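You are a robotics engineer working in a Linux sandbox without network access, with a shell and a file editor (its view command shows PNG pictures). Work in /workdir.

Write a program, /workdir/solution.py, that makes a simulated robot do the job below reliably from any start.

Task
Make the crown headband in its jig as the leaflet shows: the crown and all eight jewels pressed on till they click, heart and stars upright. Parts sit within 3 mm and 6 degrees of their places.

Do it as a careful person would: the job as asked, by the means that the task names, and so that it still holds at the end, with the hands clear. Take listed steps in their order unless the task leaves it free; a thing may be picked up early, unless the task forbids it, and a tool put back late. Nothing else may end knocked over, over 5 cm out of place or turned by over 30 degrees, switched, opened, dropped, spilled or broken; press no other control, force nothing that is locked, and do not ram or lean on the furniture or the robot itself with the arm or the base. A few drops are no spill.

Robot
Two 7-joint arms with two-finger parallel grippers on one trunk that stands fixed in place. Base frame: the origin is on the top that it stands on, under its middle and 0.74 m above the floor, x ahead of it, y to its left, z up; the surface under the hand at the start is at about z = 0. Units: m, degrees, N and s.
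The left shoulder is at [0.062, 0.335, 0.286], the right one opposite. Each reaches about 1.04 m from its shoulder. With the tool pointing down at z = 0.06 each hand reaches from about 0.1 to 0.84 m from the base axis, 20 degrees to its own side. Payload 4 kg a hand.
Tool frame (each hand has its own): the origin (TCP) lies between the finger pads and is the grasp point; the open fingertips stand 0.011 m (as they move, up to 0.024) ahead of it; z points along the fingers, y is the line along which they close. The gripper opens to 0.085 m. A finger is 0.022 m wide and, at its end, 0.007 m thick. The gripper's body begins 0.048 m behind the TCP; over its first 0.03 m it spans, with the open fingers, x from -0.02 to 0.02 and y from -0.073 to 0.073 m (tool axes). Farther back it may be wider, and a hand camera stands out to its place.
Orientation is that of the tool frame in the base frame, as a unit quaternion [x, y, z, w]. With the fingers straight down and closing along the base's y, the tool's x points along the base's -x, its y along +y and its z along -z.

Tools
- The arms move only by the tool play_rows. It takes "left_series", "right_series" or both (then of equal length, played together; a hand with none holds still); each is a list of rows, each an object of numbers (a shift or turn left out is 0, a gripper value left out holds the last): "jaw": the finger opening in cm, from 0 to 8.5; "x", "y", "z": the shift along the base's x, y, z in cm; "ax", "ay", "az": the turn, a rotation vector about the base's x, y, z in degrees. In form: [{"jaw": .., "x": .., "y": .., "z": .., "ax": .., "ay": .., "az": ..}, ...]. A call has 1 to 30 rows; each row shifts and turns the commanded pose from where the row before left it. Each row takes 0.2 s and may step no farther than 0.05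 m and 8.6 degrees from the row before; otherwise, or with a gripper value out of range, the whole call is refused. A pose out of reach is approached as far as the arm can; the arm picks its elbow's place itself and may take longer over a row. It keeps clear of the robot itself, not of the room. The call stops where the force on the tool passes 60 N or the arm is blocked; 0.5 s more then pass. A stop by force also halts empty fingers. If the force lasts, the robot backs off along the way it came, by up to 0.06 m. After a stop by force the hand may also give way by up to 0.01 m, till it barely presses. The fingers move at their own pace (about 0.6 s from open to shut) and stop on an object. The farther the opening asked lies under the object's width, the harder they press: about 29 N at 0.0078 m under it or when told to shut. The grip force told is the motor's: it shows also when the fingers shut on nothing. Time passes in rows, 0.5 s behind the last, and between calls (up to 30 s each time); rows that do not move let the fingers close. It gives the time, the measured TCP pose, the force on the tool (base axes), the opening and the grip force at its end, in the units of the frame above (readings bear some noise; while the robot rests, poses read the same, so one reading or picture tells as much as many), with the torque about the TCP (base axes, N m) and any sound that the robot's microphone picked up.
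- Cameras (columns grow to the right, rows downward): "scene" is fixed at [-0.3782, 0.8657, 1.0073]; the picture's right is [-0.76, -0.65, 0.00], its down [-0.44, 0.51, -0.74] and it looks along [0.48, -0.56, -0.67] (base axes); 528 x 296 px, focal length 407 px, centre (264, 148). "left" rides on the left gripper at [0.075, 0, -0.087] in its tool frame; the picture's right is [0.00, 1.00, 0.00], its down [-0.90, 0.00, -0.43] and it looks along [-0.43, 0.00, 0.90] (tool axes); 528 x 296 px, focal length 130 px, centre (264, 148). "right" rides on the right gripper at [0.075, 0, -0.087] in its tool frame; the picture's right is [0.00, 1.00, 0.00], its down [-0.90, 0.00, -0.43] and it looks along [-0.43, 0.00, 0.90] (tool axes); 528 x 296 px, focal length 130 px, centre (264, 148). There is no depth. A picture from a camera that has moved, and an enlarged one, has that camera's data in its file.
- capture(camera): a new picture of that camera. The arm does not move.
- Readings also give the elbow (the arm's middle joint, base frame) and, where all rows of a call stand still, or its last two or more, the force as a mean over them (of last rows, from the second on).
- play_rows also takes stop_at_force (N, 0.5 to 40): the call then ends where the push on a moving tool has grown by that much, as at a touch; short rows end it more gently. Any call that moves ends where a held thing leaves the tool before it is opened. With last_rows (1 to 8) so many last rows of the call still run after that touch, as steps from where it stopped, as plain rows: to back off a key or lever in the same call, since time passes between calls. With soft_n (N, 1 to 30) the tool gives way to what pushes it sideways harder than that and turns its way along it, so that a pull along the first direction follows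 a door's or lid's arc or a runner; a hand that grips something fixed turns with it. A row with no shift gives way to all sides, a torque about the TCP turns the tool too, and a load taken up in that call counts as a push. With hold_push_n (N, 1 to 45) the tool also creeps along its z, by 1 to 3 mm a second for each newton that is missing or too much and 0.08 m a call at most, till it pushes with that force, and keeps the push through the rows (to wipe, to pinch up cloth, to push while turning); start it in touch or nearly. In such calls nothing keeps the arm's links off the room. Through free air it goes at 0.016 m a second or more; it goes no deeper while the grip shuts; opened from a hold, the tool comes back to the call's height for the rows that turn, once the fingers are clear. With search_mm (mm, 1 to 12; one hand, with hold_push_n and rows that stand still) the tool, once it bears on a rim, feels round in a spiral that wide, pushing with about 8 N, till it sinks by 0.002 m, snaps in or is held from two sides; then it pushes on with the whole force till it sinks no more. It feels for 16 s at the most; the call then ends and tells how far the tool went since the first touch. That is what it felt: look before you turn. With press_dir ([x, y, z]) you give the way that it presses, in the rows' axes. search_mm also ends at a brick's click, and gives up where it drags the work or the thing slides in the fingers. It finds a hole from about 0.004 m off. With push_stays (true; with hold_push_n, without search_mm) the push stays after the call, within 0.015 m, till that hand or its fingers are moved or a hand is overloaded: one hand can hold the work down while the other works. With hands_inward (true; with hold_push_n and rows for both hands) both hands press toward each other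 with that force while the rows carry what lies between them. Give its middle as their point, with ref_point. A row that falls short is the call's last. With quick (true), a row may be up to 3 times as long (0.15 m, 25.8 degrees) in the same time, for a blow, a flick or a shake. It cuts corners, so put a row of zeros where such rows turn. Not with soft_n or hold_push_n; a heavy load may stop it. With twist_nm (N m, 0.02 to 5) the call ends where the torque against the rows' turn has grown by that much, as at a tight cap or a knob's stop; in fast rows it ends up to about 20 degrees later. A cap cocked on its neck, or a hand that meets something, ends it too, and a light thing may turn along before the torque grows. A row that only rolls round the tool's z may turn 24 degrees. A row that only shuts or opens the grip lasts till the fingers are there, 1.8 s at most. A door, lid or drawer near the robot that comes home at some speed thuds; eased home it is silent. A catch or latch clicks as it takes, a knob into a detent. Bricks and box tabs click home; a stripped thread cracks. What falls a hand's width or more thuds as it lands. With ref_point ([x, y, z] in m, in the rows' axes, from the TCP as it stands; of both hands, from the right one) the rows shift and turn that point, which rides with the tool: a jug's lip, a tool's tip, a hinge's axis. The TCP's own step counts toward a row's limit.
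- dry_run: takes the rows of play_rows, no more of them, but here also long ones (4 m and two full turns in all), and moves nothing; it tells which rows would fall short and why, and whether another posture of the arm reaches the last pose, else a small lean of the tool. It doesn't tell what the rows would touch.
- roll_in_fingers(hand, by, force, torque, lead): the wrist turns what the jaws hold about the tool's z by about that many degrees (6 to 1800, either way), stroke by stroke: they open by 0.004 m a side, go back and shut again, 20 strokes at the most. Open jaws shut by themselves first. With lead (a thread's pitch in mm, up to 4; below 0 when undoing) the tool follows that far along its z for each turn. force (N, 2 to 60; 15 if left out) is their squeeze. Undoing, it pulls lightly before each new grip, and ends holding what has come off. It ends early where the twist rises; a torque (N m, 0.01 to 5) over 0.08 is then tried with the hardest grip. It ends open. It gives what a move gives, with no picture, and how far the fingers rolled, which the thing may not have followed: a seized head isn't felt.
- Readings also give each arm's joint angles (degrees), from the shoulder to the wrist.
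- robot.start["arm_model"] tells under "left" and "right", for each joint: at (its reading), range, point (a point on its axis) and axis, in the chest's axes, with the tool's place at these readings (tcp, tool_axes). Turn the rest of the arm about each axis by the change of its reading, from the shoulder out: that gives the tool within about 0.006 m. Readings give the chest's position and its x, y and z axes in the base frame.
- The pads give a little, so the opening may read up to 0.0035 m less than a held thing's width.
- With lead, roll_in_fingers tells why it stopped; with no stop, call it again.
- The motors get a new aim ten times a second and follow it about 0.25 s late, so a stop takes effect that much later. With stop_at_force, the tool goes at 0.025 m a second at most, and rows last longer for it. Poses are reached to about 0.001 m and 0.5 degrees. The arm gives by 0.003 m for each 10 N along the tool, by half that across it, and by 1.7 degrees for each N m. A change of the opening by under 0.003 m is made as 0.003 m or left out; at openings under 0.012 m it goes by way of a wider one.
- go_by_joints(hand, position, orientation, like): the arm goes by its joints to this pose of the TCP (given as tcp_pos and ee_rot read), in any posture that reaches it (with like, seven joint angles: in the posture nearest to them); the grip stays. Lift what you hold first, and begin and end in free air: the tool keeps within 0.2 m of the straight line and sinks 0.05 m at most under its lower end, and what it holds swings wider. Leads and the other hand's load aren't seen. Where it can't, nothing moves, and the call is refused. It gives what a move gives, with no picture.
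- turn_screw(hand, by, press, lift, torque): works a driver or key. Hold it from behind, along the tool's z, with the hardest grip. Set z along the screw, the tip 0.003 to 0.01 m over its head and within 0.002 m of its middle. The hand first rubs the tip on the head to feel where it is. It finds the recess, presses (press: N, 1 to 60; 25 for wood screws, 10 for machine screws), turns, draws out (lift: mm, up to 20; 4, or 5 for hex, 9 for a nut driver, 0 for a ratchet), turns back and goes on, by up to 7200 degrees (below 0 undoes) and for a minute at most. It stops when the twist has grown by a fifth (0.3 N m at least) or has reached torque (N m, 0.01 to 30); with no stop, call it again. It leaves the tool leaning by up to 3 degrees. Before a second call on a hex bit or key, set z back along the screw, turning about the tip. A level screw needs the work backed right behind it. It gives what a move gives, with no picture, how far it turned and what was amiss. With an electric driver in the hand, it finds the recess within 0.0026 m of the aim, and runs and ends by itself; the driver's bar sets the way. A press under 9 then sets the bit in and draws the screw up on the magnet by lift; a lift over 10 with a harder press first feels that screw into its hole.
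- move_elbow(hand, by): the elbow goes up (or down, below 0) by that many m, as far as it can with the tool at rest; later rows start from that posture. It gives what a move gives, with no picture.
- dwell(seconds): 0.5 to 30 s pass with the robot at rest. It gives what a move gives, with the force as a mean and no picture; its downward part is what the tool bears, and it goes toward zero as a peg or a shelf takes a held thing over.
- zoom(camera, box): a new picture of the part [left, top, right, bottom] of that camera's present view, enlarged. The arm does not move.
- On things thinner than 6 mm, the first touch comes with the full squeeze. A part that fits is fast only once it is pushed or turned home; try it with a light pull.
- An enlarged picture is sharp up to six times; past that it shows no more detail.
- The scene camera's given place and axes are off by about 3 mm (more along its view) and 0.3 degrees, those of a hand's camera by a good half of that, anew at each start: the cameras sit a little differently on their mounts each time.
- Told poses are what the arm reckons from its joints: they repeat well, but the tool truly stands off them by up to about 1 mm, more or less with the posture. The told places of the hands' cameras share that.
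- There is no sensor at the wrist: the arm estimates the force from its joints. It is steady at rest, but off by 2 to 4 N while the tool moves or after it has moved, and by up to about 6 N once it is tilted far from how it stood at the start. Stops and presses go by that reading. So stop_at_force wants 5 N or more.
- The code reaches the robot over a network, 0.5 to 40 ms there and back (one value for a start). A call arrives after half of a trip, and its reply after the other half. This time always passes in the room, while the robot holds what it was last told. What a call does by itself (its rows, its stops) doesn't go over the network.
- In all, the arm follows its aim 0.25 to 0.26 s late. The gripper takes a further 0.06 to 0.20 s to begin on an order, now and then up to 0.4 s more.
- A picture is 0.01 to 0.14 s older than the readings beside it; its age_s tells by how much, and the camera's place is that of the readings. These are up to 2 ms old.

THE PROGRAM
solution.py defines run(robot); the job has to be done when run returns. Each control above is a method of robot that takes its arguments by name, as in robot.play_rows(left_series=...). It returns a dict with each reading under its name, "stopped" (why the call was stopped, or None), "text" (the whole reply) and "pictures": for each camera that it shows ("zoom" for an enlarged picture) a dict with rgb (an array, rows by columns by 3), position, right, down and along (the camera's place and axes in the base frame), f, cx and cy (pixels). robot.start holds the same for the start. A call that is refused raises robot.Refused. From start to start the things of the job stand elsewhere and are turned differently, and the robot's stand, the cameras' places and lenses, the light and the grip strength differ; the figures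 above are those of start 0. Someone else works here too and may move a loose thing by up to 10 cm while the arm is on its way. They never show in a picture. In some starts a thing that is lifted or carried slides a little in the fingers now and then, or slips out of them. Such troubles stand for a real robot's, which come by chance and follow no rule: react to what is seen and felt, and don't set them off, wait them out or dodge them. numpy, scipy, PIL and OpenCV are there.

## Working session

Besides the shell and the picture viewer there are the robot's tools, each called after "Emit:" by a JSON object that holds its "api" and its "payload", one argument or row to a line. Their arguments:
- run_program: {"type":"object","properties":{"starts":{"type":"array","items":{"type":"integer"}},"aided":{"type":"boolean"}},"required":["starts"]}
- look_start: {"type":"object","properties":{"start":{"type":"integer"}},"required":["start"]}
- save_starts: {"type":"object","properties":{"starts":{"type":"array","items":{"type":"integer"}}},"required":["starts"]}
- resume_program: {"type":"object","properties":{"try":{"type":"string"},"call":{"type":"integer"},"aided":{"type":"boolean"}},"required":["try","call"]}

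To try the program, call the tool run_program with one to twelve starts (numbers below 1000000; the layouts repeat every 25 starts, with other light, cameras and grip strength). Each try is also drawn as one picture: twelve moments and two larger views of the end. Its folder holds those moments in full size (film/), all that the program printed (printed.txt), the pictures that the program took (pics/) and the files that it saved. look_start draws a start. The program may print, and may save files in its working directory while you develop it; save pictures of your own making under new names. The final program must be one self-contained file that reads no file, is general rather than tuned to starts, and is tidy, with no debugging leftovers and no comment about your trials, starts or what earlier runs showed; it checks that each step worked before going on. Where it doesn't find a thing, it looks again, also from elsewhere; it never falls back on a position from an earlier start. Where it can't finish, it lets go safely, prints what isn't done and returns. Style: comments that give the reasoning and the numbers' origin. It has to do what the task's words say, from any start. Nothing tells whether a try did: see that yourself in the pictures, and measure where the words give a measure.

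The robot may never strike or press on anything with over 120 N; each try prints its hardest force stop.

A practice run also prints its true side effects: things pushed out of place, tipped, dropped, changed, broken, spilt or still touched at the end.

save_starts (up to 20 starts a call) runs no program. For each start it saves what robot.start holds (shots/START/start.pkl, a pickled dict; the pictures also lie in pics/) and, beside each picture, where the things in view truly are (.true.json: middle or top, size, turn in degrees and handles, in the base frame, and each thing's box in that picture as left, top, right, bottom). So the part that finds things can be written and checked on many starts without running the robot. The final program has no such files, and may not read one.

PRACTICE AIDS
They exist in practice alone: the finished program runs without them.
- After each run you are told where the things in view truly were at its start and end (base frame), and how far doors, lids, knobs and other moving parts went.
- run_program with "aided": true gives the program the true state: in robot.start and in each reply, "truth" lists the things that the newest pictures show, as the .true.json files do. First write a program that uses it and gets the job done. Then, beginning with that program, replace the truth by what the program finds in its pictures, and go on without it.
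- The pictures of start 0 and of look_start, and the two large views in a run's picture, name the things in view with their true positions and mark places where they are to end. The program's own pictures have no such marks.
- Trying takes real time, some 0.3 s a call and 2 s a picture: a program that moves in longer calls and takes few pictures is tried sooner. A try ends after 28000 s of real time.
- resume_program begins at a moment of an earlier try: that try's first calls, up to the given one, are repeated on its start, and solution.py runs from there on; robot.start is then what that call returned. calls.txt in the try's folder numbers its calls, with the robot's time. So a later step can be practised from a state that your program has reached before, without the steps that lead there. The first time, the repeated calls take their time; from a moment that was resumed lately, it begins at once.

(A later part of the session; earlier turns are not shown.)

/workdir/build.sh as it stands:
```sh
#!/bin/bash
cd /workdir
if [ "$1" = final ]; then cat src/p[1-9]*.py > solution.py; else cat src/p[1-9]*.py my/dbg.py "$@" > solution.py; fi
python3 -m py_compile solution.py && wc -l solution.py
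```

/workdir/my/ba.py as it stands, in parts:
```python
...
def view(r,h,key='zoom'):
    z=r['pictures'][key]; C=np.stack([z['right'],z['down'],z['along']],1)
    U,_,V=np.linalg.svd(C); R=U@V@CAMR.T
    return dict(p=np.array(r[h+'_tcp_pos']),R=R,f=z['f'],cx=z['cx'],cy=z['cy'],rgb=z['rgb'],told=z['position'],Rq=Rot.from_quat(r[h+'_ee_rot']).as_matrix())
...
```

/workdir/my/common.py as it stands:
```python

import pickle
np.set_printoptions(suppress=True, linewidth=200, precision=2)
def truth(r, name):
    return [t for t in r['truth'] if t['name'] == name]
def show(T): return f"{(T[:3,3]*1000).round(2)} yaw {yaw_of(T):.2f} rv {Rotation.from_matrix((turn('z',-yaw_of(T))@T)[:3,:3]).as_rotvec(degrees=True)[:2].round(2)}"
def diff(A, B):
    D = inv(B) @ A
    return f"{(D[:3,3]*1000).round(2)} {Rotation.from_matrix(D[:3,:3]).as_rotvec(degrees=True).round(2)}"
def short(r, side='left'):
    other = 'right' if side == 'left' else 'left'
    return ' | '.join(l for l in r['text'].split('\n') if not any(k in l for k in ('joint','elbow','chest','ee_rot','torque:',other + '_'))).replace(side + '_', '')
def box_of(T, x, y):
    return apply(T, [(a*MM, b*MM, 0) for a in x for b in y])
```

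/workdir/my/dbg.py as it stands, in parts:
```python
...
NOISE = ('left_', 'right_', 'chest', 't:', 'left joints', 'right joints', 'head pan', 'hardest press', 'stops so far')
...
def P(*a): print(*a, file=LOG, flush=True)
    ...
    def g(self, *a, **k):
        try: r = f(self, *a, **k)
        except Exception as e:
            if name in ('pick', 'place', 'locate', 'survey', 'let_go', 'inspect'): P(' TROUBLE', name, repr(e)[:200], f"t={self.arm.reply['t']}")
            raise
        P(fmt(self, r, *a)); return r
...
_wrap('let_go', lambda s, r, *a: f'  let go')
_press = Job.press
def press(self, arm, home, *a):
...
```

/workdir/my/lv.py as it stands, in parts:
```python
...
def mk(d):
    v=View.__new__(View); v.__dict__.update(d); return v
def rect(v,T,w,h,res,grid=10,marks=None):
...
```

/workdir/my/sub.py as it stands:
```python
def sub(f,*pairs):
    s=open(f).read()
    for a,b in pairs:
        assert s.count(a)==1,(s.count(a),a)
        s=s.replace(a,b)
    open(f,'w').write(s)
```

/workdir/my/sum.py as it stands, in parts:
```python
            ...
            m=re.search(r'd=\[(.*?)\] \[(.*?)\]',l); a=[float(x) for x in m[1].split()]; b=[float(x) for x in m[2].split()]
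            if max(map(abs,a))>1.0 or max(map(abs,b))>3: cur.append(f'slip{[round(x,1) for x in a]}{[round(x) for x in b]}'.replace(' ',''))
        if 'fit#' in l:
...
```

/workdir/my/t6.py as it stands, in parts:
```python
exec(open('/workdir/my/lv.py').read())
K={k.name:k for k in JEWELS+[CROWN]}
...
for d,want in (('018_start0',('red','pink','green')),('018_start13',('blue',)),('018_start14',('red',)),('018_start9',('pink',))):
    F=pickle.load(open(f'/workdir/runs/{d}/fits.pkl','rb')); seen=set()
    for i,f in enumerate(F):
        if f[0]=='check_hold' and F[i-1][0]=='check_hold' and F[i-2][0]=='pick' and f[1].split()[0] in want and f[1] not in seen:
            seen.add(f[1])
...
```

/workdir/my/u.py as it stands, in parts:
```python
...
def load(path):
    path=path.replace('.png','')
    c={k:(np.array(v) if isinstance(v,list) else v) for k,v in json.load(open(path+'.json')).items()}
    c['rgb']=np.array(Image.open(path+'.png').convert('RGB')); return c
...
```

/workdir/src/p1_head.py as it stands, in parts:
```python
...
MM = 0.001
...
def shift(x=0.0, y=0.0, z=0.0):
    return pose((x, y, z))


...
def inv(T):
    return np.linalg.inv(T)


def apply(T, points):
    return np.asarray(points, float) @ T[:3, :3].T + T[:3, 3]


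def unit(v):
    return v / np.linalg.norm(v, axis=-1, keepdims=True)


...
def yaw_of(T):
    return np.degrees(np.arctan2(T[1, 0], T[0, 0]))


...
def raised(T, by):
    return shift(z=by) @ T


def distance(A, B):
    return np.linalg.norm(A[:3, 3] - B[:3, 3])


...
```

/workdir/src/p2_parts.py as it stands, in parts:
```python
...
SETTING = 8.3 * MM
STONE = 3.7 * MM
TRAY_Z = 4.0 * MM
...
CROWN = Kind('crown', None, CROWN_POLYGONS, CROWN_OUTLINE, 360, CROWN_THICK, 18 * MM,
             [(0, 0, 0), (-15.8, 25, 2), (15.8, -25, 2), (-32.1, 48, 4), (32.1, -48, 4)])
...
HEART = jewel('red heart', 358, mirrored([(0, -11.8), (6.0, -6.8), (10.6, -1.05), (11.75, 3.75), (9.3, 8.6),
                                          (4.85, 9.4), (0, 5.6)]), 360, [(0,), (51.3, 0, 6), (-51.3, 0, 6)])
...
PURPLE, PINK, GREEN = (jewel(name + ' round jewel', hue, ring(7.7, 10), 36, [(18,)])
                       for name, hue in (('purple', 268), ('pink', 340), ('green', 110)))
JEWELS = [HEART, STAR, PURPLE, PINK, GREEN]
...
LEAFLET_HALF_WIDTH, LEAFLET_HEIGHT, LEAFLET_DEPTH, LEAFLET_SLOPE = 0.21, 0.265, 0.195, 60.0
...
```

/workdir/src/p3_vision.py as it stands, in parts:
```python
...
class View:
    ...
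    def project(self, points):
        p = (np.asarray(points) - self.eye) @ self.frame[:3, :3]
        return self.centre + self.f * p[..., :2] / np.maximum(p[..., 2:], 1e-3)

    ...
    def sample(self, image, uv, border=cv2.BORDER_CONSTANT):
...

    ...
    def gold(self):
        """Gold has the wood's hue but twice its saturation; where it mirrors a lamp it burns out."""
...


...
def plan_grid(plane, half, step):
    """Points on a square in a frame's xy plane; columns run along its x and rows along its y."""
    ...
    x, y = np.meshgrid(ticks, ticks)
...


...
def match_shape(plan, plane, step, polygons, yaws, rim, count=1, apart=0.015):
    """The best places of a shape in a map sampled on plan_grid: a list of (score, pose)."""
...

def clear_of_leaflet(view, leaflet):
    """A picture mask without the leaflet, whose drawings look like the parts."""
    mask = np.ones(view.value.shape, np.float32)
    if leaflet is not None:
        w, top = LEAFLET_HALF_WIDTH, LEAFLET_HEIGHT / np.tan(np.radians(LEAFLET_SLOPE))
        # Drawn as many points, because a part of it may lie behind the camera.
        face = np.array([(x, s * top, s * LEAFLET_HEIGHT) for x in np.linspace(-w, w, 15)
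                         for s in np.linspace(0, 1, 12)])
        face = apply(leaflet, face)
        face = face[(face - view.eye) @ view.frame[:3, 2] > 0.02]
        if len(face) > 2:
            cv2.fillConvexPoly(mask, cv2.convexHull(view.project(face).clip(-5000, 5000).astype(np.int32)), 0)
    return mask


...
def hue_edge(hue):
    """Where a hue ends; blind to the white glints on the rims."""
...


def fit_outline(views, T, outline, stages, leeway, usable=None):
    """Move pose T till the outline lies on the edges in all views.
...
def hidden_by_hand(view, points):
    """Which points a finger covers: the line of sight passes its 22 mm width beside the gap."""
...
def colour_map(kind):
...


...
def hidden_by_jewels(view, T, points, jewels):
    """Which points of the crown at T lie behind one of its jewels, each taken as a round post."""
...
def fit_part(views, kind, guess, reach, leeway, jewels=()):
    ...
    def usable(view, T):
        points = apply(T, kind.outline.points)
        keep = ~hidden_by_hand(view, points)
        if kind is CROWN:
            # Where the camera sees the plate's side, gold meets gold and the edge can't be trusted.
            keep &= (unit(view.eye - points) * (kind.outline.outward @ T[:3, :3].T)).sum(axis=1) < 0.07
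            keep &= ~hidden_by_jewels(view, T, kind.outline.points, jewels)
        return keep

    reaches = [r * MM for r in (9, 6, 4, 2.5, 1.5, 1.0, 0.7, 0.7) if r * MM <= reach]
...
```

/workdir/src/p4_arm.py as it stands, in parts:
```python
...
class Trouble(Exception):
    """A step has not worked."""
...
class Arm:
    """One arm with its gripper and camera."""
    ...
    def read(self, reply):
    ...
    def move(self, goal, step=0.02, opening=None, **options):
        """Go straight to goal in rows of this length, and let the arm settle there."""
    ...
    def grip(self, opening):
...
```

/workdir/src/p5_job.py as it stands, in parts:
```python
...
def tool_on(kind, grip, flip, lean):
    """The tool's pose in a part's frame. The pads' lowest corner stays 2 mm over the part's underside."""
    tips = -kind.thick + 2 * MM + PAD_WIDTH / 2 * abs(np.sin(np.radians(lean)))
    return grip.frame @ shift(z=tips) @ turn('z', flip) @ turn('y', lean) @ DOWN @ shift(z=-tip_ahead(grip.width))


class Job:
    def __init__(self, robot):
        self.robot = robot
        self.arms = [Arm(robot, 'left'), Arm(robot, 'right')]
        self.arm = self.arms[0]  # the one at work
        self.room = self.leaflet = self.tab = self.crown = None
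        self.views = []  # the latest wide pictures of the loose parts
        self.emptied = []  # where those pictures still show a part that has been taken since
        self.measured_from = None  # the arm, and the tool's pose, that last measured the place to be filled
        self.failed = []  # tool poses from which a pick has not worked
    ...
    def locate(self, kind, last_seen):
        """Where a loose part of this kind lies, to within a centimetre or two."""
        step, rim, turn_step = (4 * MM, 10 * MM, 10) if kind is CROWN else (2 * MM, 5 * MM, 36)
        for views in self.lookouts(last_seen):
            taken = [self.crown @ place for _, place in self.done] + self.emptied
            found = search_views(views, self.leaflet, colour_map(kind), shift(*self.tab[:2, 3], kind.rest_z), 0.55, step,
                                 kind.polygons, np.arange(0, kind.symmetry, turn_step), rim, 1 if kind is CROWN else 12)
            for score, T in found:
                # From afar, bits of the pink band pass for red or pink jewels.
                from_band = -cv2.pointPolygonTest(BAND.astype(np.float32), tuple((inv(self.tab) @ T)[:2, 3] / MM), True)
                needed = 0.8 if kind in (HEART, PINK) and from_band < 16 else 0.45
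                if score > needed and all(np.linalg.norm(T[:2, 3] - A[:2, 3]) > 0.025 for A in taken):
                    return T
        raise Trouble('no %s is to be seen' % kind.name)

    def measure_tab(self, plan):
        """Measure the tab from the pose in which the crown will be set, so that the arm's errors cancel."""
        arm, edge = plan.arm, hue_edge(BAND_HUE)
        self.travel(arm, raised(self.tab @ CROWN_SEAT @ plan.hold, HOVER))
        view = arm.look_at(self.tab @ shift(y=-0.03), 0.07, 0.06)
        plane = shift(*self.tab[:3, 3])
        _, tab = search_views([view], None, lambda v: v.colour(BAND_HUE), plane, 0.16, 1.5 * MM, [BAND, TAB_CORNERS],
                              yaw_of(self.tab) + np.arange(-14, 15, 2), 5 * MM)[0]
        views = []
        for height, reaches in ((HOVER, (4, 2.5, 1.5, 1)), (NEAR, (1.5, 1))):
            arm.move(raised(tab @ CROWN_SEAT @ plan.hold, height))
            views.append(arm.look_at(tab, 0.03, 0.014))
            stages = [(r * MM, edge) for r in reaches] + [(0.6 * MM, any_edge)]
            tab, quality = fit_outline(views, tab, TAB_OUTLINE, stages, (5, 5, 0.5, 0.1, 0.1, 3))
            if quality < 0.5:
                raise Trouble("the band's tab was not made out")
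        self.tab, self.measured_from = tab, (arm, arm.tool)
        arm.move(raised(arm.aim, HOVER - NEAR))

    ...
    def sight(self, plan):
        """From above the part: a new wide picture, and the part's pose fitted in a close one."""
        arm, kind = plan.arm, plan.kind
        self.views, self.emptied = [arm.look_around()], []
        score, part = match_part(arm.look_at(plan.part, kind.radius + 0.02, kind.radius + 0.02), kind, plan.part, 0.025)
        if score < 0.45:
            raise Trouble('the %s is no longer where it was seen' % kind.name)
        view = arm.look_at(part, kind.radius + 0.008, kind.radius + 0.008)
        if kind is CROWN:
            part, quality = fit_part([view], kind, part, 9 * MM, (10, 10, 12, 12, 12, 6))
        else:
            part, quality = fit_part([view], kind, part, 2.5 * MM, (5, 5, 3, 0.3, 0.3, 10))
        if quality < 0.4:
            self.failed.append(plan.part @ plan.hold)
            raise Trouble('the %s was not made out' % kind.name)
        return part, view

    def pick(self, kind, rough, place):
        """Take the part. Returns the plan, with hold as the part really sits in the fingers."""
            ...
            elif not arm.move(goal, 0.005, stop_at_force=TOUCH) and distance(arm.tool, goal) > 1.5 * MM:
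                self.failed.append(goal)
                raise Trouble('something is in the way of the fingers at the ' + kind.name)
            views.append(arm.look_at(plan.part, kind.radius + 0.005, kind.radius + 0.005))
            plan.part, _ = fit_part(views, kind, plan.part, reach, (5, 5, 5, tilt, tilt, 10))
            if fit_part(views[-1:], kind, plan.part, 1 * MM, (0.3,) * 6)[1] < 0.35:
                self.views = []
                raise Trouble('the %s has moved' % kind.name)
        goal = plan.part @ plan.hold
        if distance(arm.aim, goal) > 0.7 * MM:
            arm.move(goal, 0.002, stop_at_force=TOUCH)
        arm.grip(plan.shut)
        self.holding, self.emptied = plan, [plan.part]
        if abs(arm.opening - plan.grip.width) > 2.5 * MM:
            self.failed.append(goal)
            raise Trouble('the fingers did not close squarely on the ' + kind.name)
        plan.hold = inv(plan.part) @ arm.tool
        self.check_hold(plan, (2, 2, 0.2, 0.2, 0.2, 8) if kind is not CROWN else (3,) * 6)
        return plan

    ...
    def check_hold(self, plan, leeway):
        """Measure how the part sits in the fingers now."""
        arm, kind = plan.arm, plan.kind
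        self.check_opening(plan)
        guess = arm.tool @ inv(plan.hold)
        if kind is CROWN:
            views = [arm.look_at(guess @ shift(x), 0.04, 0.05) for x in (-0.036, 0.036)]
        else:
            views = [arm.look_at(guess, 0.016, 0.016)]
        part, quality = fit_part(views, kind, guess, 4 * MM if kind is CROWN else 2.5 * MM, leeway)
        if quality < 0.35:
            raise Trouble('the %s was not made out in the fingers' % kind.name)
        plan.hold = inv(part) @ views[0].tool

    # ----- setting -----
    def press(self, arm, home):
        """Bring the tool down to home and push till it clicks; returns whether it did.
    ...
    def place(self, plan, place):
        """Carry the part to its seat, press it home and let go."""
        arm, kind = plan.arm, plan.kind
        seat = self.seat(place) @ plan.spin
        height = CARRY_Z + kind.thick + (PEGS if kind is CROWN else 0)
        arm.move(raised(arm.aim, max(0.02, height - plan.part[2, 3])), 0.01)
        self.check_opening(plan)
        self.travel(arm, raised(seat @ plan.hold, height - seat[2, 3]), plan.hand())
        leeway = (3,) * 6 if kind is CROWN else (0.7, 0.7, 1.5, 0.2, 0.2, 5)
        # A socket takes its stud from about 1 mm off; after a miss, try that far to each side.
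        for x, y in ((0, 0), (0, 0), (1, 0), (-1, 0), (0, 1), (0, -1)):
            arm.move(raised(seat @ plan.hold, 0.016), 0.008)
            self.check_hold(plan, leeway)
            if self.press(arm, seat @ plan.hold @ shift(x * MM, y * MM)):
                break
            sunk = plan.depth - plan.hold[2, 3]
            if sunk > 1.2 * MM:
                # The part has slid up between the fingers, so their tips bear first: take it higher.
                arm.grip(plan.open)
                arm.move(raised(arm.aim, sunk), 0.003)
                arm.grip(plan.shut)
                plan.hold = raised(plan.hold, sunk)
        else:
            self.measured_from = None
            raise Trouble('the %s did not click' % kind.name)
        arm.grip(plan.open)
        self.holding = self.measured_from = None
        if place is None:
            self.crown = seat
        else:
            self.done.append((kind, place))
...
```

View /workdir/pics/a.png

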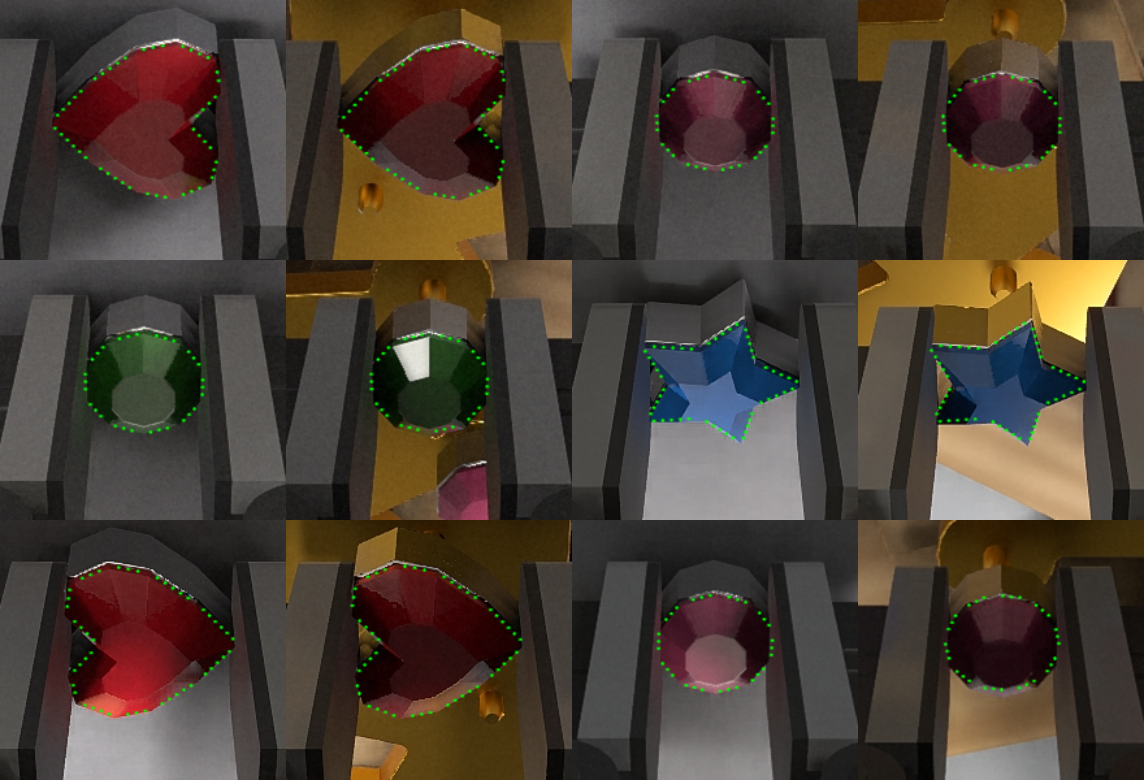

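```bash
cd /workdir && cat > my/t7.py <<'E'
exec(open('/workdir/my/lv.py').read())
K={k.name:k for k in JEWELS+[CROWN]}
pairs=[]
for d in sorted(glob.glob('/workdir/runs/01[568]*')):
    F=pickle.load(open(f'{d}/fits.pkl','rb'))
    for i,f in enumerate(F):
        if f[0]=='check_hold' and F[i-1][0]=='check_hold' and F[i-2][0]=='pick' and f[1]!='crown': pairs.append((d[-10:],i,F[i-1],f))
pickle.dump(pairs,open('/tmp/pairs.pkl','wb'))
def fit(view,kind,guess,reach,leeway,cut,mode):
    def usable(view,T):
        p=apply(T,kind.outline.points); e=view.eye-T[:3,3]; e=e-T[:3,2]*(e@T[:3,2])
        return ~hidden_by_hand(view,p)&((kind.outline.outward@T[:3,:3].T)@unit(e)>cut)
    st=[(r*MM,hue_edge(kind.hue)) for r in (2.5,1.5,1,.7,.7) if r<=reach]
    if mode: st[-2:]=[(.4*MM,any_edge)]*2
    return fit_outline([view],guess,kind.outline,st,leeway,usable)
for cut,mode in ((-2,0),(-.6,0),(-.3,0),(-.6,1),(-.3,1)):
    R=[]
    for d,i,a,b in pairs:
        k=K[a[1]]; va,vb=mk(a[2][0]),mk(b[2][0])
        Ta,qa=fit(va,k,a[3],2.5,a[5],cut,mode); g=vb.tool@inv(va.tool)@Ta; Tb,qb=fit(vb,k,g,2.5,b[5],cut,mode)
        D=(inv(vb.tool)@Tb-inv(vb.tool)@g)[:3,3]*1000; ray=unit(apply(inv(vb.tool),g[:3,3])-apply(inv(vb.tool),vb.eye))
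        R.append([D@ray,D@np.cross(ray,[0,1,0]),D[1],yaw_of(inv(g)@Tb),qb,JEWELS.index(k)])
    R=np.array(R); print(cut,mode,len(R))
    for j in range(5):
        r=R[R[:,5]==j]; print('  ',JEWELS[j].name[:5],len(r),'mean',r[:,:5].mean(0),'sd',r[:,:4].std(0),'max',np.abs(r[:,:4]).max(0))
E
OMP_NUM_THREADS=1 python3 my/t7.py
```

```text
-2 0 69
   red h 12 mean [-0.01 -0.27 -0.25 -0.39  0.62] sd [0.99 0.56 0.54 3.69] max [ 1.64  1.35  1.44 10.55]
   blue  22 mean [-0.21  0.03  0.03  0.34  0.72] sd [0.73 0.45 0.12 1.22] max [2.6  1.51 0.31 3.2 ]
   purpl 7 mean [ 0.01  0.08 -0.03 -1.07  0.81] sd [0.48 0.14 0.11 2.8 ] max [0.87 0.33 0.2  6.21]
   pink  14 mean [ 0.   -0.07  0.01  0.76  0.7 ] sd [0.6  0.24 0.1  2.98] max [1.12 0.64 0.21 8.56]
   green 14 mean [ 0.31 -0.25  0.01  0.03  0.65] sd [0.57 0.46 0.4  2.73] max [1.26 1.03 0.85 5.59]
-0.6 0 69
   red h 12 mean [-0.21  0.05 -0.04  0.28  0.78] sd [0.39 0.49 0.18 1.15] max [1.1  1.38 0.47 2.02]
   blue  22 mean [-0.   -0.04 -0.01 -0.07  0.74] sd [0.54 0.45 0.24 2.23] max [1.58 1.35 1.03 6.82]
   purpl 7 mean [-0.15  0.03  0.02 -0.62  0.83] sd [0.56 0.18 0.15 3.17] max [1.13 0.27 0.28 5.65]
   pink  14 mean [ 0.03 -0.03  0.08  0.89  0.73] sd [0.52 0.25 0.14 2.44] max [1.16 0.51 0.41 5.86]
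   green 14 mean [ 0.3  -0.02 -0.01  1.22  0.78] sd [0.65 0.42 0.28 1.56] max [1.22 1.07 0.63 4.83]
-0.3 0 69
   red h 12 mean [-0.22  0.09 -0.02  0.34  0.78] sd [0.34 0.46 0.12 1.27] max [1.08 1.38 0.19 2.24]
   blue  22 mean [ 0.23 -0.13  0.02 -0.13  0.78] sd [0.47 0.42 0.15 1.69] max [0.95 1.12 0.36 3.33]
   purpl 7 mean [ 0.1   0.04  0.01 -0.22  0.84] sd [0.44 0.25 0.18 3.97] max [0.61 0.47 0.32 7.67]
   pink  14 mean [ 0.24 -0.1  -0.01  2.75  0.77] sd [0.69 0.47 0.27 3.33] max [ 1.19  0.89  0.49 10.13]
   green 14 mean [ 0.33 -0.08 -0.06  0.18  0.77] sd [0.6  0.45 0.38 3.54] max [1.47 1.13 0.83 6.6 ]
-0.6 1 69
   red h 12 mean [-0.05 -0.02  0.13  0.48  0.83] sd [0.52 0.63 0.28 2.32] max [1.14 1.58 0.67 3.66]
   blue  22 mean [ 0.06 -0.13 -0.07 -0.12  0.8 ] sd [0.51 0.56 0.21 2.12] max [0.96 1.18 0.85 6.4 ]
   purpl 7 mean [-0.69  0.01 -0.02 -0.12  0.75] sd [0.6  0.38 0.37 2.43] max [1.8  0.57 0.66 3.92]
   pink  14 mean [ 0.06 -0.35  0.07  0.35  0.8 ] sd [0.6  0.33 0.21 2.26] max [1.34 0.93 0.46 4.76]
   green 14 mean [-0.11 -0.27  0.01  2.05  0.77] sd [0.53 0.48 0.32 3.39] max [0.96 1.07 0.67 9.24]
-0.3 1 69
   red h 12 mean [-0.16  0.09  0.31 -1.35  0.79] sd [0.63 0.76 0.47 3.33] max [1.51 1.58 1.7  9.11]
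   blue  22 mean [ 0.14 -0.25 -0.03 -0.19  0.84] sd [0.56 0.56 0.14 1.65] max [1.13 1.22 0.37 4.7 ]
   purpl 7 mean [ 0.04 -0.2  -0.11  0.57  0.8 ] sd [0.4  0.48 0.5  2.27] max [0.71 0.77 0.72 4.73]
   pink  14 mean [ 0.23 -0.29 -0.06  0.75  0.82] sd [0.66 0.55 0.25 3.89] max [1.33 1.09 0.44 8.05]
   green 14 mean [ 0.26 -0.21 -0.22 -0.9   0.8 ] sd [0.47 0.51 0.47 3.65] max [1.04 1.09 0.98 8.09]
```

```bash
cd /workdir && sed -i 's/v.__dict__.update(d); return v/v.__dict__.update(d); v.rgb=v.rgb.astype(np.float32); return v/' my/lv.py && sed -i 's/((-2,0),(-.6,0),(-.3,0),(-.6,1),(-.3,1))/((-2,0),(-.6,0),(-.3,0),(-.6,1))/' my/t7.py && OMP_NUM_THREADS=1 python3 my/t7.py
```

```text
-2 0 69
   red h 12 mean [-1.15  0.18  0.1  -0.19  0.71] sd [0.83 0.5  0.12 0.93] max [2.93 1.6  0.39 1.42]
   blue  22 mean [-0.5  -0.13 -0.01 -0.16  0.82] sd [0.75 0.41 0.05 0.7 ] max [2.06 1.42 0.11 1.29]
   purpl 7 mean [-0.45 -0.11  0.02 -0.17  0.91] sd [0.83 0.12 0.07 2.18] max [1.32 0.39 0.12 4.87]
   pink  14 mean [ 0.24 -0.21  0.04  1.3   0.67] sd [1.29 0.22 0.09 4.14] max [ 2.26  0.64  0.23 13.33]
   green 14 mean [-0.03 -0.12  0.02  0.85  0.81] sd [0.76 0.28 0.1  1.4 ] max [1.55 0.75 0.2  4.44]
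-0.6 0 69
   red h 12 mean [-0.24  0.25  0.11  0.27  0.93] sd [0.3  0.44 0.11 1.3 ] max [1.03 1.51 0.45 3.54]
   blue  22 mean [-0.03 -0.13 -0.   -0.03  0.95] sd [0.62 0.4  0.04 0.59] max [1.58 1.44 0.12 1.38]
   purpl 7 mean [ 0.43 -0.15  0.02  0.06  0.94] sd [0.81 0.14 0.12 1.4 ] max [1.7  0.48 0.22 2.73]
   pink  14 mean [ 0.6  -0.05 -0.02  0.3   0.8 ] sd [0.43 0.04 0.09 1.62] max [1.32 0.15 0.23 4.77]
   green 14 mean [0.27 0.01 0.   0.94 0.94] sd [0.45 0.25 0.09 0.99] max [1.32 0.88 0.18 2.61]
-0.3 0 69
   red h 12 mean [-0.26  0.26  0.12  0.21  0.93] sd [0.29 0.44 0.08 1.59] max [1.03 1.51 0.36 4.18]
   blue  22 mean [ 0.34 -0.15 -0.01 -0.08  0.95] sd [0.55 0.4  0.06 0.59] max [1.18 1.39 0.14 1.07]
   purpl 7 mean [ 0.55 -0.14  0.09  1.23  0.97] sd [0.37 0.09 0.13 1.4 ] max [0.92 0.34 0.33 3.85]
   pink  14 mean [ 0.78 -0.05 -0.03  0.55  0.96] sd [0.15 0.03 0.14 1.96] max [0.99 0.14 0.27 4.25]
   green 14 mean [ 0.74 -0.   -0.08 -0.26  0.96] sd [0.21 0.26 0.22 1.67] max [0.97 0.91 0.46 4.4 ]
-0.6 1 69
   red h 12 mean [-0.15  0.16  0.12  0.12  0.82] sd [0.44 0.5  0.13 1.95] max [1.25 1.54 0.39 4.97]
   blue  22 mean [-0.5   0.03  0.01 -0.15  0.91] sd [0.46 0.39 0.07 0.83] max [1.33 1.57 0.19 1.78]
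   purpl 7 mean [-0.58 -0.07 -0.04 -0.02  0.87] sd [0.28 0.06 0.11 2.  ] max [0.81 0.14 0.24 3.83]
   pink  14 mean [-0.48 -0.09 -0.    0.35  0.81] sd [0.83 0.16 0.26 2.15] max [2.01 0.31 0.47 5.39]
   green 14 mean [-0.72  0.02  0.    1.15  0.88] sd [0.89 0.23 0.17 1.67] max [2.62 0.8  0.42 4.18]
```

```bash
cd /workdir && cat > my/t8.py <<'E'
exec(open('/workdir/my/lv.py').read())
K={k.name:k for k in JEWELS+[CROWN]}
S=[]
for d in sorted(glob.glob('/workdir/runs/01[568]*')):
    F=pickle.load(open(f'{d}/fits.pkl','rb'))
    S+=[(d[-10:],f) for f in F if f[0]=='pick' and len(f[2])==3 and f[1]!='crown' and f[6][2,3]<.02]
def fit(views,kind,guess,reach,leeway,cut):
    def usable(view,T):
        p=apply(T,kind.outline.points); e=view.eye-T[:3,3]; e=e-T[:3,2]*(e@T[:3,2])
        return ~hidden_by_hand(view,p)&((kind.outline.outward@T[:3,:3].T)@unit(e)>cut)
    return fit_outline(views,guess,kind.outline,[(r*MM,hue_edge(kind.hue)) for r in (2.5,1.5,1,.7,.7) if r<=reach],leeway,usable)
for cut in (-2,-.7,-.4):
    R=[]
    for d,f in S:
        k=K[f[1]]; V=[mk(v) for v in f[2]]; T,q=fit(V,k,f[3],1.5,f[5],cut)
        R.append([T[2,3]*1000,q,JEWELS.index(k),hash(d)%997])
    R=np.array(R); print(cut,[f'{R[R[:,2]==j,0].mean():.2f}±{R[R[:,2]==j,0].std():.2f} q{R[R[:,2]==j,1].mean():.2f}' for j in range(5)])
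    print('   per run',[f'{R[R[:,3]==h,0].mean():.1f}±{R[R[:,3]==h,0].std():.1f}' for h in dict.fromkeys(R[:,3])])
E
OMP_NUM_THREADS=1 python3 my/t8.py; grep -h measure_crown runs/018*/log.txt | awk -F'|' '{print $2}' | tr -d '[]' | awk '{printf "%s ",$3}' | cut -c1-400
```

```text
-2 ['13.14±0.40 q0.96', '13.04±0.73 q0.95', '13.34±0.56 q0.97', '13.31±0.42 q0.97', '12.94±0.39 q0.97']
   per run ['13.2±0.3', '13.5±0.5', '12.5±0.8', '13.4±0.6', '12.9±0.7', '13.0±0.3', '13.4±0.3', '13.2±0.5', '13.2±0.4', '12.6±0.5', '13.1±0.4']
-0.7 ['12.83±0.50 q0.94', '12.57±0.82 q0.96', '12.95±0.57 q0.97', '12.89±0.39 q0.97', '12.45±0.41 q0.97']
   per run ['12.8±0.4', '13.0±0.6', '12.1±1.2', '13.0±0.5', '12.4±0.8', '12.6±0.2', '12.8±0.4', '13.2±0.5', '12.9±0.3', '12.2±0.5', '12.7±0.5']
-0.4 ['12.45±0.61 q0.94', '12.47±0.90 q0.96', '12.74±0.74 q0.96', '12.51±0.47 q0.96', '11.99±0.42 q0.95']
   per run ['12.5±0.4', '12.8±0.5', '12.0±1.1', '12.7±0.7', '12.0±1.0', '12.3±0.3', '12.5±0.6', '13.2±0.5', '12.9±0.3', '11.8±0.4', '12.3±0.7']
27.8 27.8 27.9 27.9 27.9 28. 28. 28. 28.1 27.1 27.5 27.5 27.5 27.6 27.6 27.7 27.7 27.7 27.7 27.6 27.8 27.9 27.8 27.7 27.8 27.8 27.8 27.8 27.8 27.8 28.2 27.9 27.9 28. 28. 27.9 28. 28. 28. 28.1 28.1 28.1 27.4 27.6 27.7 27.6 27.6 27.7 27.7 27.8 27.7 27.8 
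```

```bash
cd /workdir && python3 - <<'E'
import sys; sys.path.insert(0,'my')
from sub import sub
s=open('src/p3_vision.py').read()
a=s.index('def clear_of_leaflet'); b=s.index('# ----',a)
s=s[:a]+'''def leaflet_face(leaflet):
    """Many points, because a part of the leaflet may lie behind a camera."""
    top = LEAFLET_HEIGHT / np.tan(np.radians(LEAFLET_SLOPE))
    return apply(leaflet, [(x * LEAFLET_HALF_WIDTH, s * top, s * LEAFLET_HEIGHT)
                           for x in np.linspace(-1, 1, 15) for s in np.linspace(0, 1, 12)])


def hull_of(kind, T):
    """Points a little outside a part at T."""
    return np.concatenate([apply(T, kind.outline.points[::3] + 3 * MM * kind.outline.outward[::3] + (0, 0, z))
                           for z in (-kind.thick, STONE)])


def without(view, solids):
    """A picture mask that leaves out these convex solids, each given by points."""
    mask = np.ones(view.value.shape, np.float32)
    for points in solids:
        points = points[(points - view.eye) @ view.frame[:3, 2] > 0.02]
        if len(points) > 2:
            cv2.fillConvexPoly(mask, cv2.convexHull(view.project(points).clip(-5000, 5000).astype(np.int32)), 0)
    return mask


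def search_views(views, ignored, feature, plane, half, step, polygons, yaws, rim, count=1):
    """match_shape in each of the views, without the ignored solids; the best (score, pose) come first."""
    grid, found = plan_grid(plane, half, step), []
    for view in views:
        plan = view.sample(feature(view).astype(np.float32) * without(view, ignored), view.project(grid))
        found += match_shape(plan, plane, step, polygons, yaws, rim, count)
    return sorted(found, key=lambda f: -f[0])


'''+s[b:]
open('src/p3_vision.py','w').write(s)
sub('src/p3_vision.py',
('''        keep = ~hidden_by_hand(view, points)
        if kind is CROWN:
            # Where the camera sees the plate's side, gold meets gold and the edge can't be trusted.
            keep &= (unit(view.eye - points) * (kind.outline.outward @ T[:3, :3].T)).sum(axis=1) < 0.07
            keep &= ~hidden_by_jewels(view, T, kind.outline.points, jewels)
        return keep
''','''        facing = (unit(view.eye - points) * (kind.outline.outward @ T[:3, :3].T)).sum(axis=1)
        # Where the camera sees the crown's side, gold meets gold. A stone's far facets, seen at a
        # grazing angle, mirror what lies behind them. Neither edge can be trusted.
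        trusted = facing < 0.07 if kind is CROWN else facing > -0.28
        return trusted & ~hidden_by_hand(view, points) & ~hidden_by_jewels(view, T, kind.outline.points, jewels)
'''))
sub('src/p5_job.py',
("lowest corner stays 2 mm over","lowest corner stays 1 mm over"),("-kind.thick + 2 * MM + PAD","-kind.thick + 1 * MM + PAD"),
('''            taken = [self.crown @ place for _, place in self.done] + self.emptied
            found = search_views(views, self.leaflet, colour_map(kind)''','''            # The leaflet's drawings look like the parts, and so do the jewels that are on.
            ignored = [leaflet_face(self.leaflet)] + [hull_of(k, self.crown @ T) for k, T in self.done] + self.emptied
            found = search_views(views, ignored, colour_map(kind)'''),
('''                needed = 0.8 if kind in (HEART, PINK) and from_band < 16 else 0.45
                if score > needed and all(np.linalg.norm(T[:2, 3] - A[:2, 3]) > 0.025 for A in taken):
''','''                if score > (0.8 if kind in (HEART, PINK) and from_band < 16 else 0.45):
'''),
("search_views([view], None,","search_views([view], [],"),
("self.holding, self.emptied = plan, [plan.part]","self.holding, self.emptied = plan, [hull_of(kind, plan.part)]"),
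('''            raise Trouble('the %s was not made out' % kind.name)
        return part, view''','''            raise Trouble('the %s was not made out' % kind.name)
        if any(np.linalg.norm((self.crown @ place - part)[:2, 3]) < 0.01 for _, place in self.done):
            raise Trouble('that %s is on the crown already' % kind.name)
        return part, view'''),
('''        goal = plan.part @ plan.hold
        if distance(arm.aim, goal) > 0.7 * MM:''','''            if kind is not CROWN:
                plan.part = levelled(plan.part, views[-1])
        goal = plan.part @ plan.hold
        if distance(arm.aim, goal) > 0.7 * MM:'''),
('''class Job:
''','''def levelled(T, view):
    """A jewel's height is measured to 1 mm only. If it is about that of the table or the tray, take that one."""
    z = min((SETTING, TRAY_Z + SETTING), key=lambda z: abs(z - T[2, 3]))
    sight = T[:3, 3] - view.eye
    return shift(*sight * (z - T[2, 3]) / sight[2]) @ T if abs(z - T[2, 3]) < 2.5 * MM else T


class Job:
'''),
("(2, 2, 0.2, 0.2, 0.2, 8) if","(2, 2, 0.05, 0.2, 0.2, 8) if"),
('''        plan.hold = inv(part) @ views[0].tool
''','''        # A jewel's apparent size changes with the light. One that hasn't moved in the picture hasn't slid.
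        slide, sight = (part - guess)[:3, 3], unit(guess[:3, 3] - views[0].eye)
        if kind is not CROWN and np.linalg.norm(np.cross(slide, sight)) < 0.45 * MM:
            part = shift(*-sight * (slide @ sight)) @ part
        plan.hold = inv(part) @ views[0].tool
'''),
("(0.7, 0.7, 1.5, 0.2, 0.2, 5)","(1, 0.7, 1.5, 0.2, 0.2, 5)"),
('''            if self.press(arm, seat @ plan.hold @ shift(x * MM, y * MM)):
                break
            sunk = plan.depth - plan.hold[2, 3]
            if sunk > 1.2 * MM:
                # The part has slid up between the fingers, so their tips bear first: take it higher.
                arm.grip(plan.open)
                arm.move(raised(arm.aim, sunk), 0.003)
                arm.grip(plan.shut)
                plan.hold = raised(plan.hold, sunk)
''','''            if self.press(arm, seat @ plan.hold @ shift(x * MM, y * MM)):
                break
            if (inv(seat) @ arm.tool)[2, 3] < plan.depth + 0.5 * MM:
                # The part has slid up between the fingers, and their tips bear on the crown: take it higher.
                rise = plan.depth + 3 * MM - (inv(seat) @ arm.tool)[2, 3]
                arm.grip(plan.open)
                arm.move(raised(arm.aim, rise), 0.003)
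                arm.grip(plan.shut)
                plan.hold = raised(plan.hold, plan.depth + 1.5 * MM - plan.hold[2, 3])
'''))
sub('my/dbg.py',("_press = Job.press","""_swing = Arm.swing_to
def swing_to(self, goal):
    go = self.robot.go_by_joints
    def spy(**k):
        r = go(**k)
        if r['stopped'] or 'heard' in r['text']: P('   !! swing', r['t'], r[self.side + '_tcp_pos'], [l[:150] for l in r['text'].split('\\n') if not l.startswith(NOISE)])
        return r
    class R:
        def __getattr__(s, n): return spy if n == 'go_by_joints' else getattr(real, n)
    real, self.robot = self.robot, R()
    try: return _swing(self, goal)
    finally: self.robot = real
Arm.swing_to = swing_to
_press = Job.press"""))
sub('my/sum.py',("if max(map(abs,a))>1.0 or","if abs(abs(a[0])*.76-abs(a[2])*.65)>.6 or abs(a[1])>.6 or"),("[:70])","[:50])"))
E
./build.sh
```

```text
1335 solution.py
```

Emit:
{"api": "run_program", "payload": {
  "starts": [14,17,9,1]
}}

```text
start 14: the program ran to its end; ended at 375 s after 362 calls; force stops 0; side effects: none; picture: runs/019_start14/film.png
truly, at the start (base frame, m): gold crown middle [0.07, -0.114, 0.017], turned -129.0 degrees; red heart jewel middle [0.456, -0.506, 0.01], turned -41.0 degrees; blue star jewel middle [0.483, -0.439, 0.01], turned -52.0 degrees; blue star jewel middle [0.432, -0.571, 0.01], turned -86.0 degrees; green round jewel middle [0.39, -0.48, 0.01], turned -66.0 degrees; pink round jewel middle [0.476, -0.551, 0.01], turned -57.0 degrees; purple round jewel middle [0.502, -0.485, 0.01], turned -66.0 degrees; pink round jewel middle [0.41, -0.525, 0.01], turned -46.0 degrees; green round jewel middle [0.522, -0.531, 0.01], turned -66.0 degrees; leaflet middle [0.501, -0.163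, 0.133], turned -39.0 degrees; jewel tray middle [0.456, -0.505, 0.005], turned -66.0 degrees
truly, at the end (base frame, m): gold crown middle [0.305, -0.268, 0.023], turned -48.0 degrees; red heart jewel middle [0.297, -0.275, 0.033], turned -48.0 degrees; blue star jewel middle [0.312, -0.302, 0.033], turned -46.0 degrees; blue star jewel middle [0.272, -0.257, 0.033], turned -48.0 degrees; green round jewel middle [0.348, -0.309, 0.033], turned -48.0 degrees; pink round jewel middle [0.3, -0.229, 0.033], turned -11.0 degrees; purple round jewel middle [0.331, -0.244, 0.033], turned -48.0 degrees; pink round jewel middle [0.343, -0.276, 0.033], turned -12.0 degrees; green round jewel middle [0.268, -0.22, 0.033], turned -10.0 degrees; pink headband middle [0.246, -0.32, 0.016], turned -48.0 degrees; leaflet middle [0.501, -0.163, 0.133], turned -39.0 degrees; jewel tray middle [0.456, -0.505, 0.005], turned -66.0 degrees
The crown and all eight jewels have clicked into their places.

start 17: the program ran to its end; ended at 364 s after 345 calls; force stops 0; side effects: none; picture: runs/019_start17/film.png
truly, at the start (base frame, m): gold crown middle [0.196, 0.249, 0.017], turned -125.0 degrees; red heart jewel middle [0.228, -0.286, 0.01], turned -62.0 degrees; blue star jewel middle [0.277, -0.233, 0.01], turned -73.0 degrees; blue star jewel middle [0.183, -0.339, 0.01], turned -107.0 degrees; green round jewel middle [0.177, -0.239, 0.01], turned -87.0 degrees; pink round jewel middle [0.232, -0.336, 0.01], turned -78.0 degrees; purple round jewel middle [0.279, -0.283, 0.01], turned -87.0 degrees; pink round jewel middle [0.179, -0.289, 0.01], turned -67.0 degrees; green round jewel middle [0.282, -0.333, 0.01], turned -87.0 degrees;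 leaflet middle [0.501, -0.073, 0.133], turned -91.0 degrees; jewel tray middle [0.229, -0.286, 0.005], turned -87.0 degrees; pink headband middle [0.148, 0.0, 0.016], turned -90.0 degrees
truly, at the end (base frame, m): gold crown middle [0.226, -0.004, 0.023], turned -93.0 degrees; red heart jewel middle [0.216, -0.003, 0.033], turned -92.0 degrees; blue star jewel middle [0.208, -0.033, 0.033], turned -94.0 degrees; blue star jewel middle [0.209, 0.026, 0.033], turned -163.0 degrees; green round jewel middle [0.228, -0.064, 0.033], turned -93.0 degrees; pink round jewel middle [0.247, -0.036, 0.033], turned -56.0 degrees; purple round jewel middle [0.262, -0.005, 0.033], turned -92.0 degrees; pink round jewel middle [0.25, 0.027, 0.033], turned -56.0 degrees; green round jewel middle [0.233, 0.056, 0.033], turned -56.0 degrees; pink headband middle [0.148, 0.0, 0.016], turned -93.0 degrees; leaflet middle [0.501, -0.073, 0.133], turned -91.0 degrees; jewel tray middle [0.229, -0.286, 0.005], turned -87.0 degrees
Trouble: the purple round jewel has moved
The crown and all eight jewels have clicked into their places.

start 9: the program ran to its end; ended at 358 s after 323 calls; force stops 0; side effects: none; picture: runs/019_start9/film.png
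truly, at the start (base frame, m): gold crown middle [0.113, -0.138, 0.019], turned 122.0 degrees; red heart jewel middle [0.364, -0.524, 0.01], turned 7.0 degrees; blue star jewel middle [0.332, -0.459, 0.01], turned -4.0 degrees; blue star jewel middle [0.397, -0.585, 0.01], turned -38.0 degrees; green round jewel middle [0.301, -0.555, 0.01], turned -18.0 degrees; pink round jewel middle [0.412, -0.538, 0.01], turned -9.0 degrees; purple round jewel middle [0.38, -0.475, 0.01], turned -18.0 degrees; pink round jewel middle [0.349, -0.571, 0.01], turned 2.0 degrees; green round jewel middle [0.427, -0.491, 0.01], turned -18.0 degrees; leaflet middle [0.356, -0.063, 0.133], turned -40.0 degrees; jewel tray middle [0.364, -0.523, 0.005], turned -18.0 degrees; pink headband middle [0.246, -0.32, 0.016], turned -45.0 degrees
truly, at the end (base frame, m): gold crown middle [0.304, -0.266, 0.023], turned -47.0 degrees; red heart jewel middle [0.296, -0.273, 0.033], turned -47.0 degrees; blue star jewel middle [0.31, -0.3, 0.033], turned 26.0 degrees; blue star jewel middle [0.27, -0.256, 0.033], turned 24.0 degrees; green round jewel middle [0.348, -0.307, 0.033], turned 25.0 degrees; pink round jewel middle [0.299, -0.227, 0.033], turned 61.0 degrees; purple round jewel middle [0.33, -0.242, 0.033], turned 27.0 degrees; pink round jewel middle [0.342, -0.274, 0.033], turned 62.0 degrees; green round jewel middle [0.266, -0.219, 0.033], turned 26.0 degrees; pink headband middle [0.246, -0.32, 0.016], turned -47.0 degrees; leaflet middle [0.356, -0.063, 0.133], turned -40.0 degrees; jewel tray middle [0.364, -0.523, 0.005], turned -18.0 degrees
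The crown and all eight jewels have clicked into their places.

start 1: the program ran to its end; ended at 962 s after 652 calls; force stops 0; side effects: none; picture: runs/019_start1/film.png
truly, at the start (base frame, m): gold crown middle [0.161, -0.157, 0.008], turned 65.0 degrees; red heart jewel middle [0.414, -0.499, 0.01], turned -49.0 degrees; blue star jewel middle [0.449, -0.435, 0.01], turned -60.0 degrees; blue star jewel middle [0.382, -0.56, 0.01], turned -94.0 degrees; green round jewel middle [0.352, -0.464, 0.01], turned -74.0 degrees; pink round jewel middle [0.428, -0.546, 0.01], turned -65.0 degrees; purple round jewel middle [0.462, -0.484, 0.01], turned -74.0 degrees; pink round jewel middle [0.366, -0.512, 0.01], turned -54.0 degrees; green round jewel middle [0.476, -0.532, 0.01], turned -74.0 degrees; leaflet middle [0.544, -0.16, 0.133], turned -57.0 degrees; jewel tray middle [0.414, -0.498, 0.005], turned -74.0 degrees; pink headband middle [0.246, -0.32, 0.016], turned -45.0 degrees
truly, at the end (base frame, m): gold crown middle [0.304, -0.266, 0.023], turned -47.0 degrees; red heart jewel middle [0.296, -0.274, 0.033], turned -48.0 degrees; blue star jewel middle [0.27, -0.257, 0.033], turned -48.0 degrees; blue star jewel middle [0.311, -0.3, 0.033], turned -45.0 degrees; pink round jewel middle [0.298, -0.228, 0.033], turned -9.0 degrees; purple round jewel middle [0.329, -0.242, 0.033], turned -49.0 degrees; pink round jewel middle [0.342, -0.274, 0.033], turned -11.0 degrees; jewel tray middle [0.414, -0.498, 0.005], turned -74.0 degrees
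Trouble: something is in the way of the fingers at the crown
Trouble: the green round jewel has slipped out of the fingers
Trouble: no green round jewel is to be seen
Trouble: no green round jewel is to be seen
Trouble: no green round jewel is to be seen
Trouble: it found no way there; nothing moved
Trouble: no green round jewel is to be seen
Trouble: no green round jewel is to be seen
Trouble: no green round jewel is to be seen
Trouble: no green round jewel is to be seen
Not done: green round jewel
```

```bash
cd /workdir && python3 my/sum.py 019 | cut -c1-1100; grep -h '!! swing' runs/019*/log.txt
```

```text
1 cro l0/1 !!["stopped in row 7 (left hand): the force on the t T:something is in the way of the fingers at the crown | cro l4/1 slip[0.2,-1.5,0.3][-1,2,1] q0.5@check_h slip[-1.9,1.1,0.6][-1,-1,-2] q0.48@check_h MISS7.3 slip[-2.9,4.5,0.7][3,-2,3] ok1. | red r0/3 ok-0.9 | blu r0/6 ok-1.3 | blu r0/0 ok-0.8 | pur r0/0 ok-0.6 | pin r0/0 ok-0.4 | pin r0/0 ok-0.9 | gre r0/3 MISS-2.2 slip[-1.9,1.1,-2.7][0,0,-6] MISS-6.7 T:the green round jewel has slipped out of the fingers | gre r0/3 MISS3.5 MISS3.8 MISS3.9 ok-0.6 T:no green round jewel is to be seen T:no green round jewel is to be seen T:no green round jewel is to be seen T:it found no way there; nothing moved T:no green round jewel is to be seen T:no green round jewel is to be seen T:no green round jewel is to be seen T:no green round jewel is to be seen
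9 cro l4/14 ok1.4 | red r0/3 ok-0.6 | blu r0/6 ok-0.5 | blu r0/0 ok-0.5 | pur r0/0 ok-0.9 | pin r0/0 ok-0.4 | pin r0/0 slip[0.2,-0.0,-0.0][0,0,-6] slip[-0.6,-0.2,-0.9][0,0,3] ok-0.8 | gre r0/3 ok-0.8 | gre r0/0 ok-0.8
14 cro l0/12 ok-0.1 | red r0/3 ok-0.6 | blu r0/6 MISS-0.6 ok-0.5 | blu r0/0 MISS-0.6 slip[-0.0,-0.1,-1.0][0,0,0] ok-1.7 | pur r0/0 MISS-1.2 ok-0.5 | pin r0/0 slip[-1.1,-0.3,-0.1][0,0,-1] ok-2.3 | pin r0/0 ok-0.8 | gre r0/3 slip[0.3,-0.7,-0.0][0,0,0] ok-0.5 | gre r0/0 ok-0.4
17 cro r0/12 ok0.5 | red l0/0 ok-0.6 | blu l0/0 ok-1. | blu l0/0 ok-0.8 | pur l0/0 q0.54@pick q0.0@pick T:the purple round jewel has moved | pur l0/0 ok-0.8 | pin l0/0 slip[-0.2,0.8,-0.0][0,0,1] ok-0.5 | pin l0/0 ok-0.6 | gre l0/0 ok-0.7 | gre l0/0 ok-0.6
```

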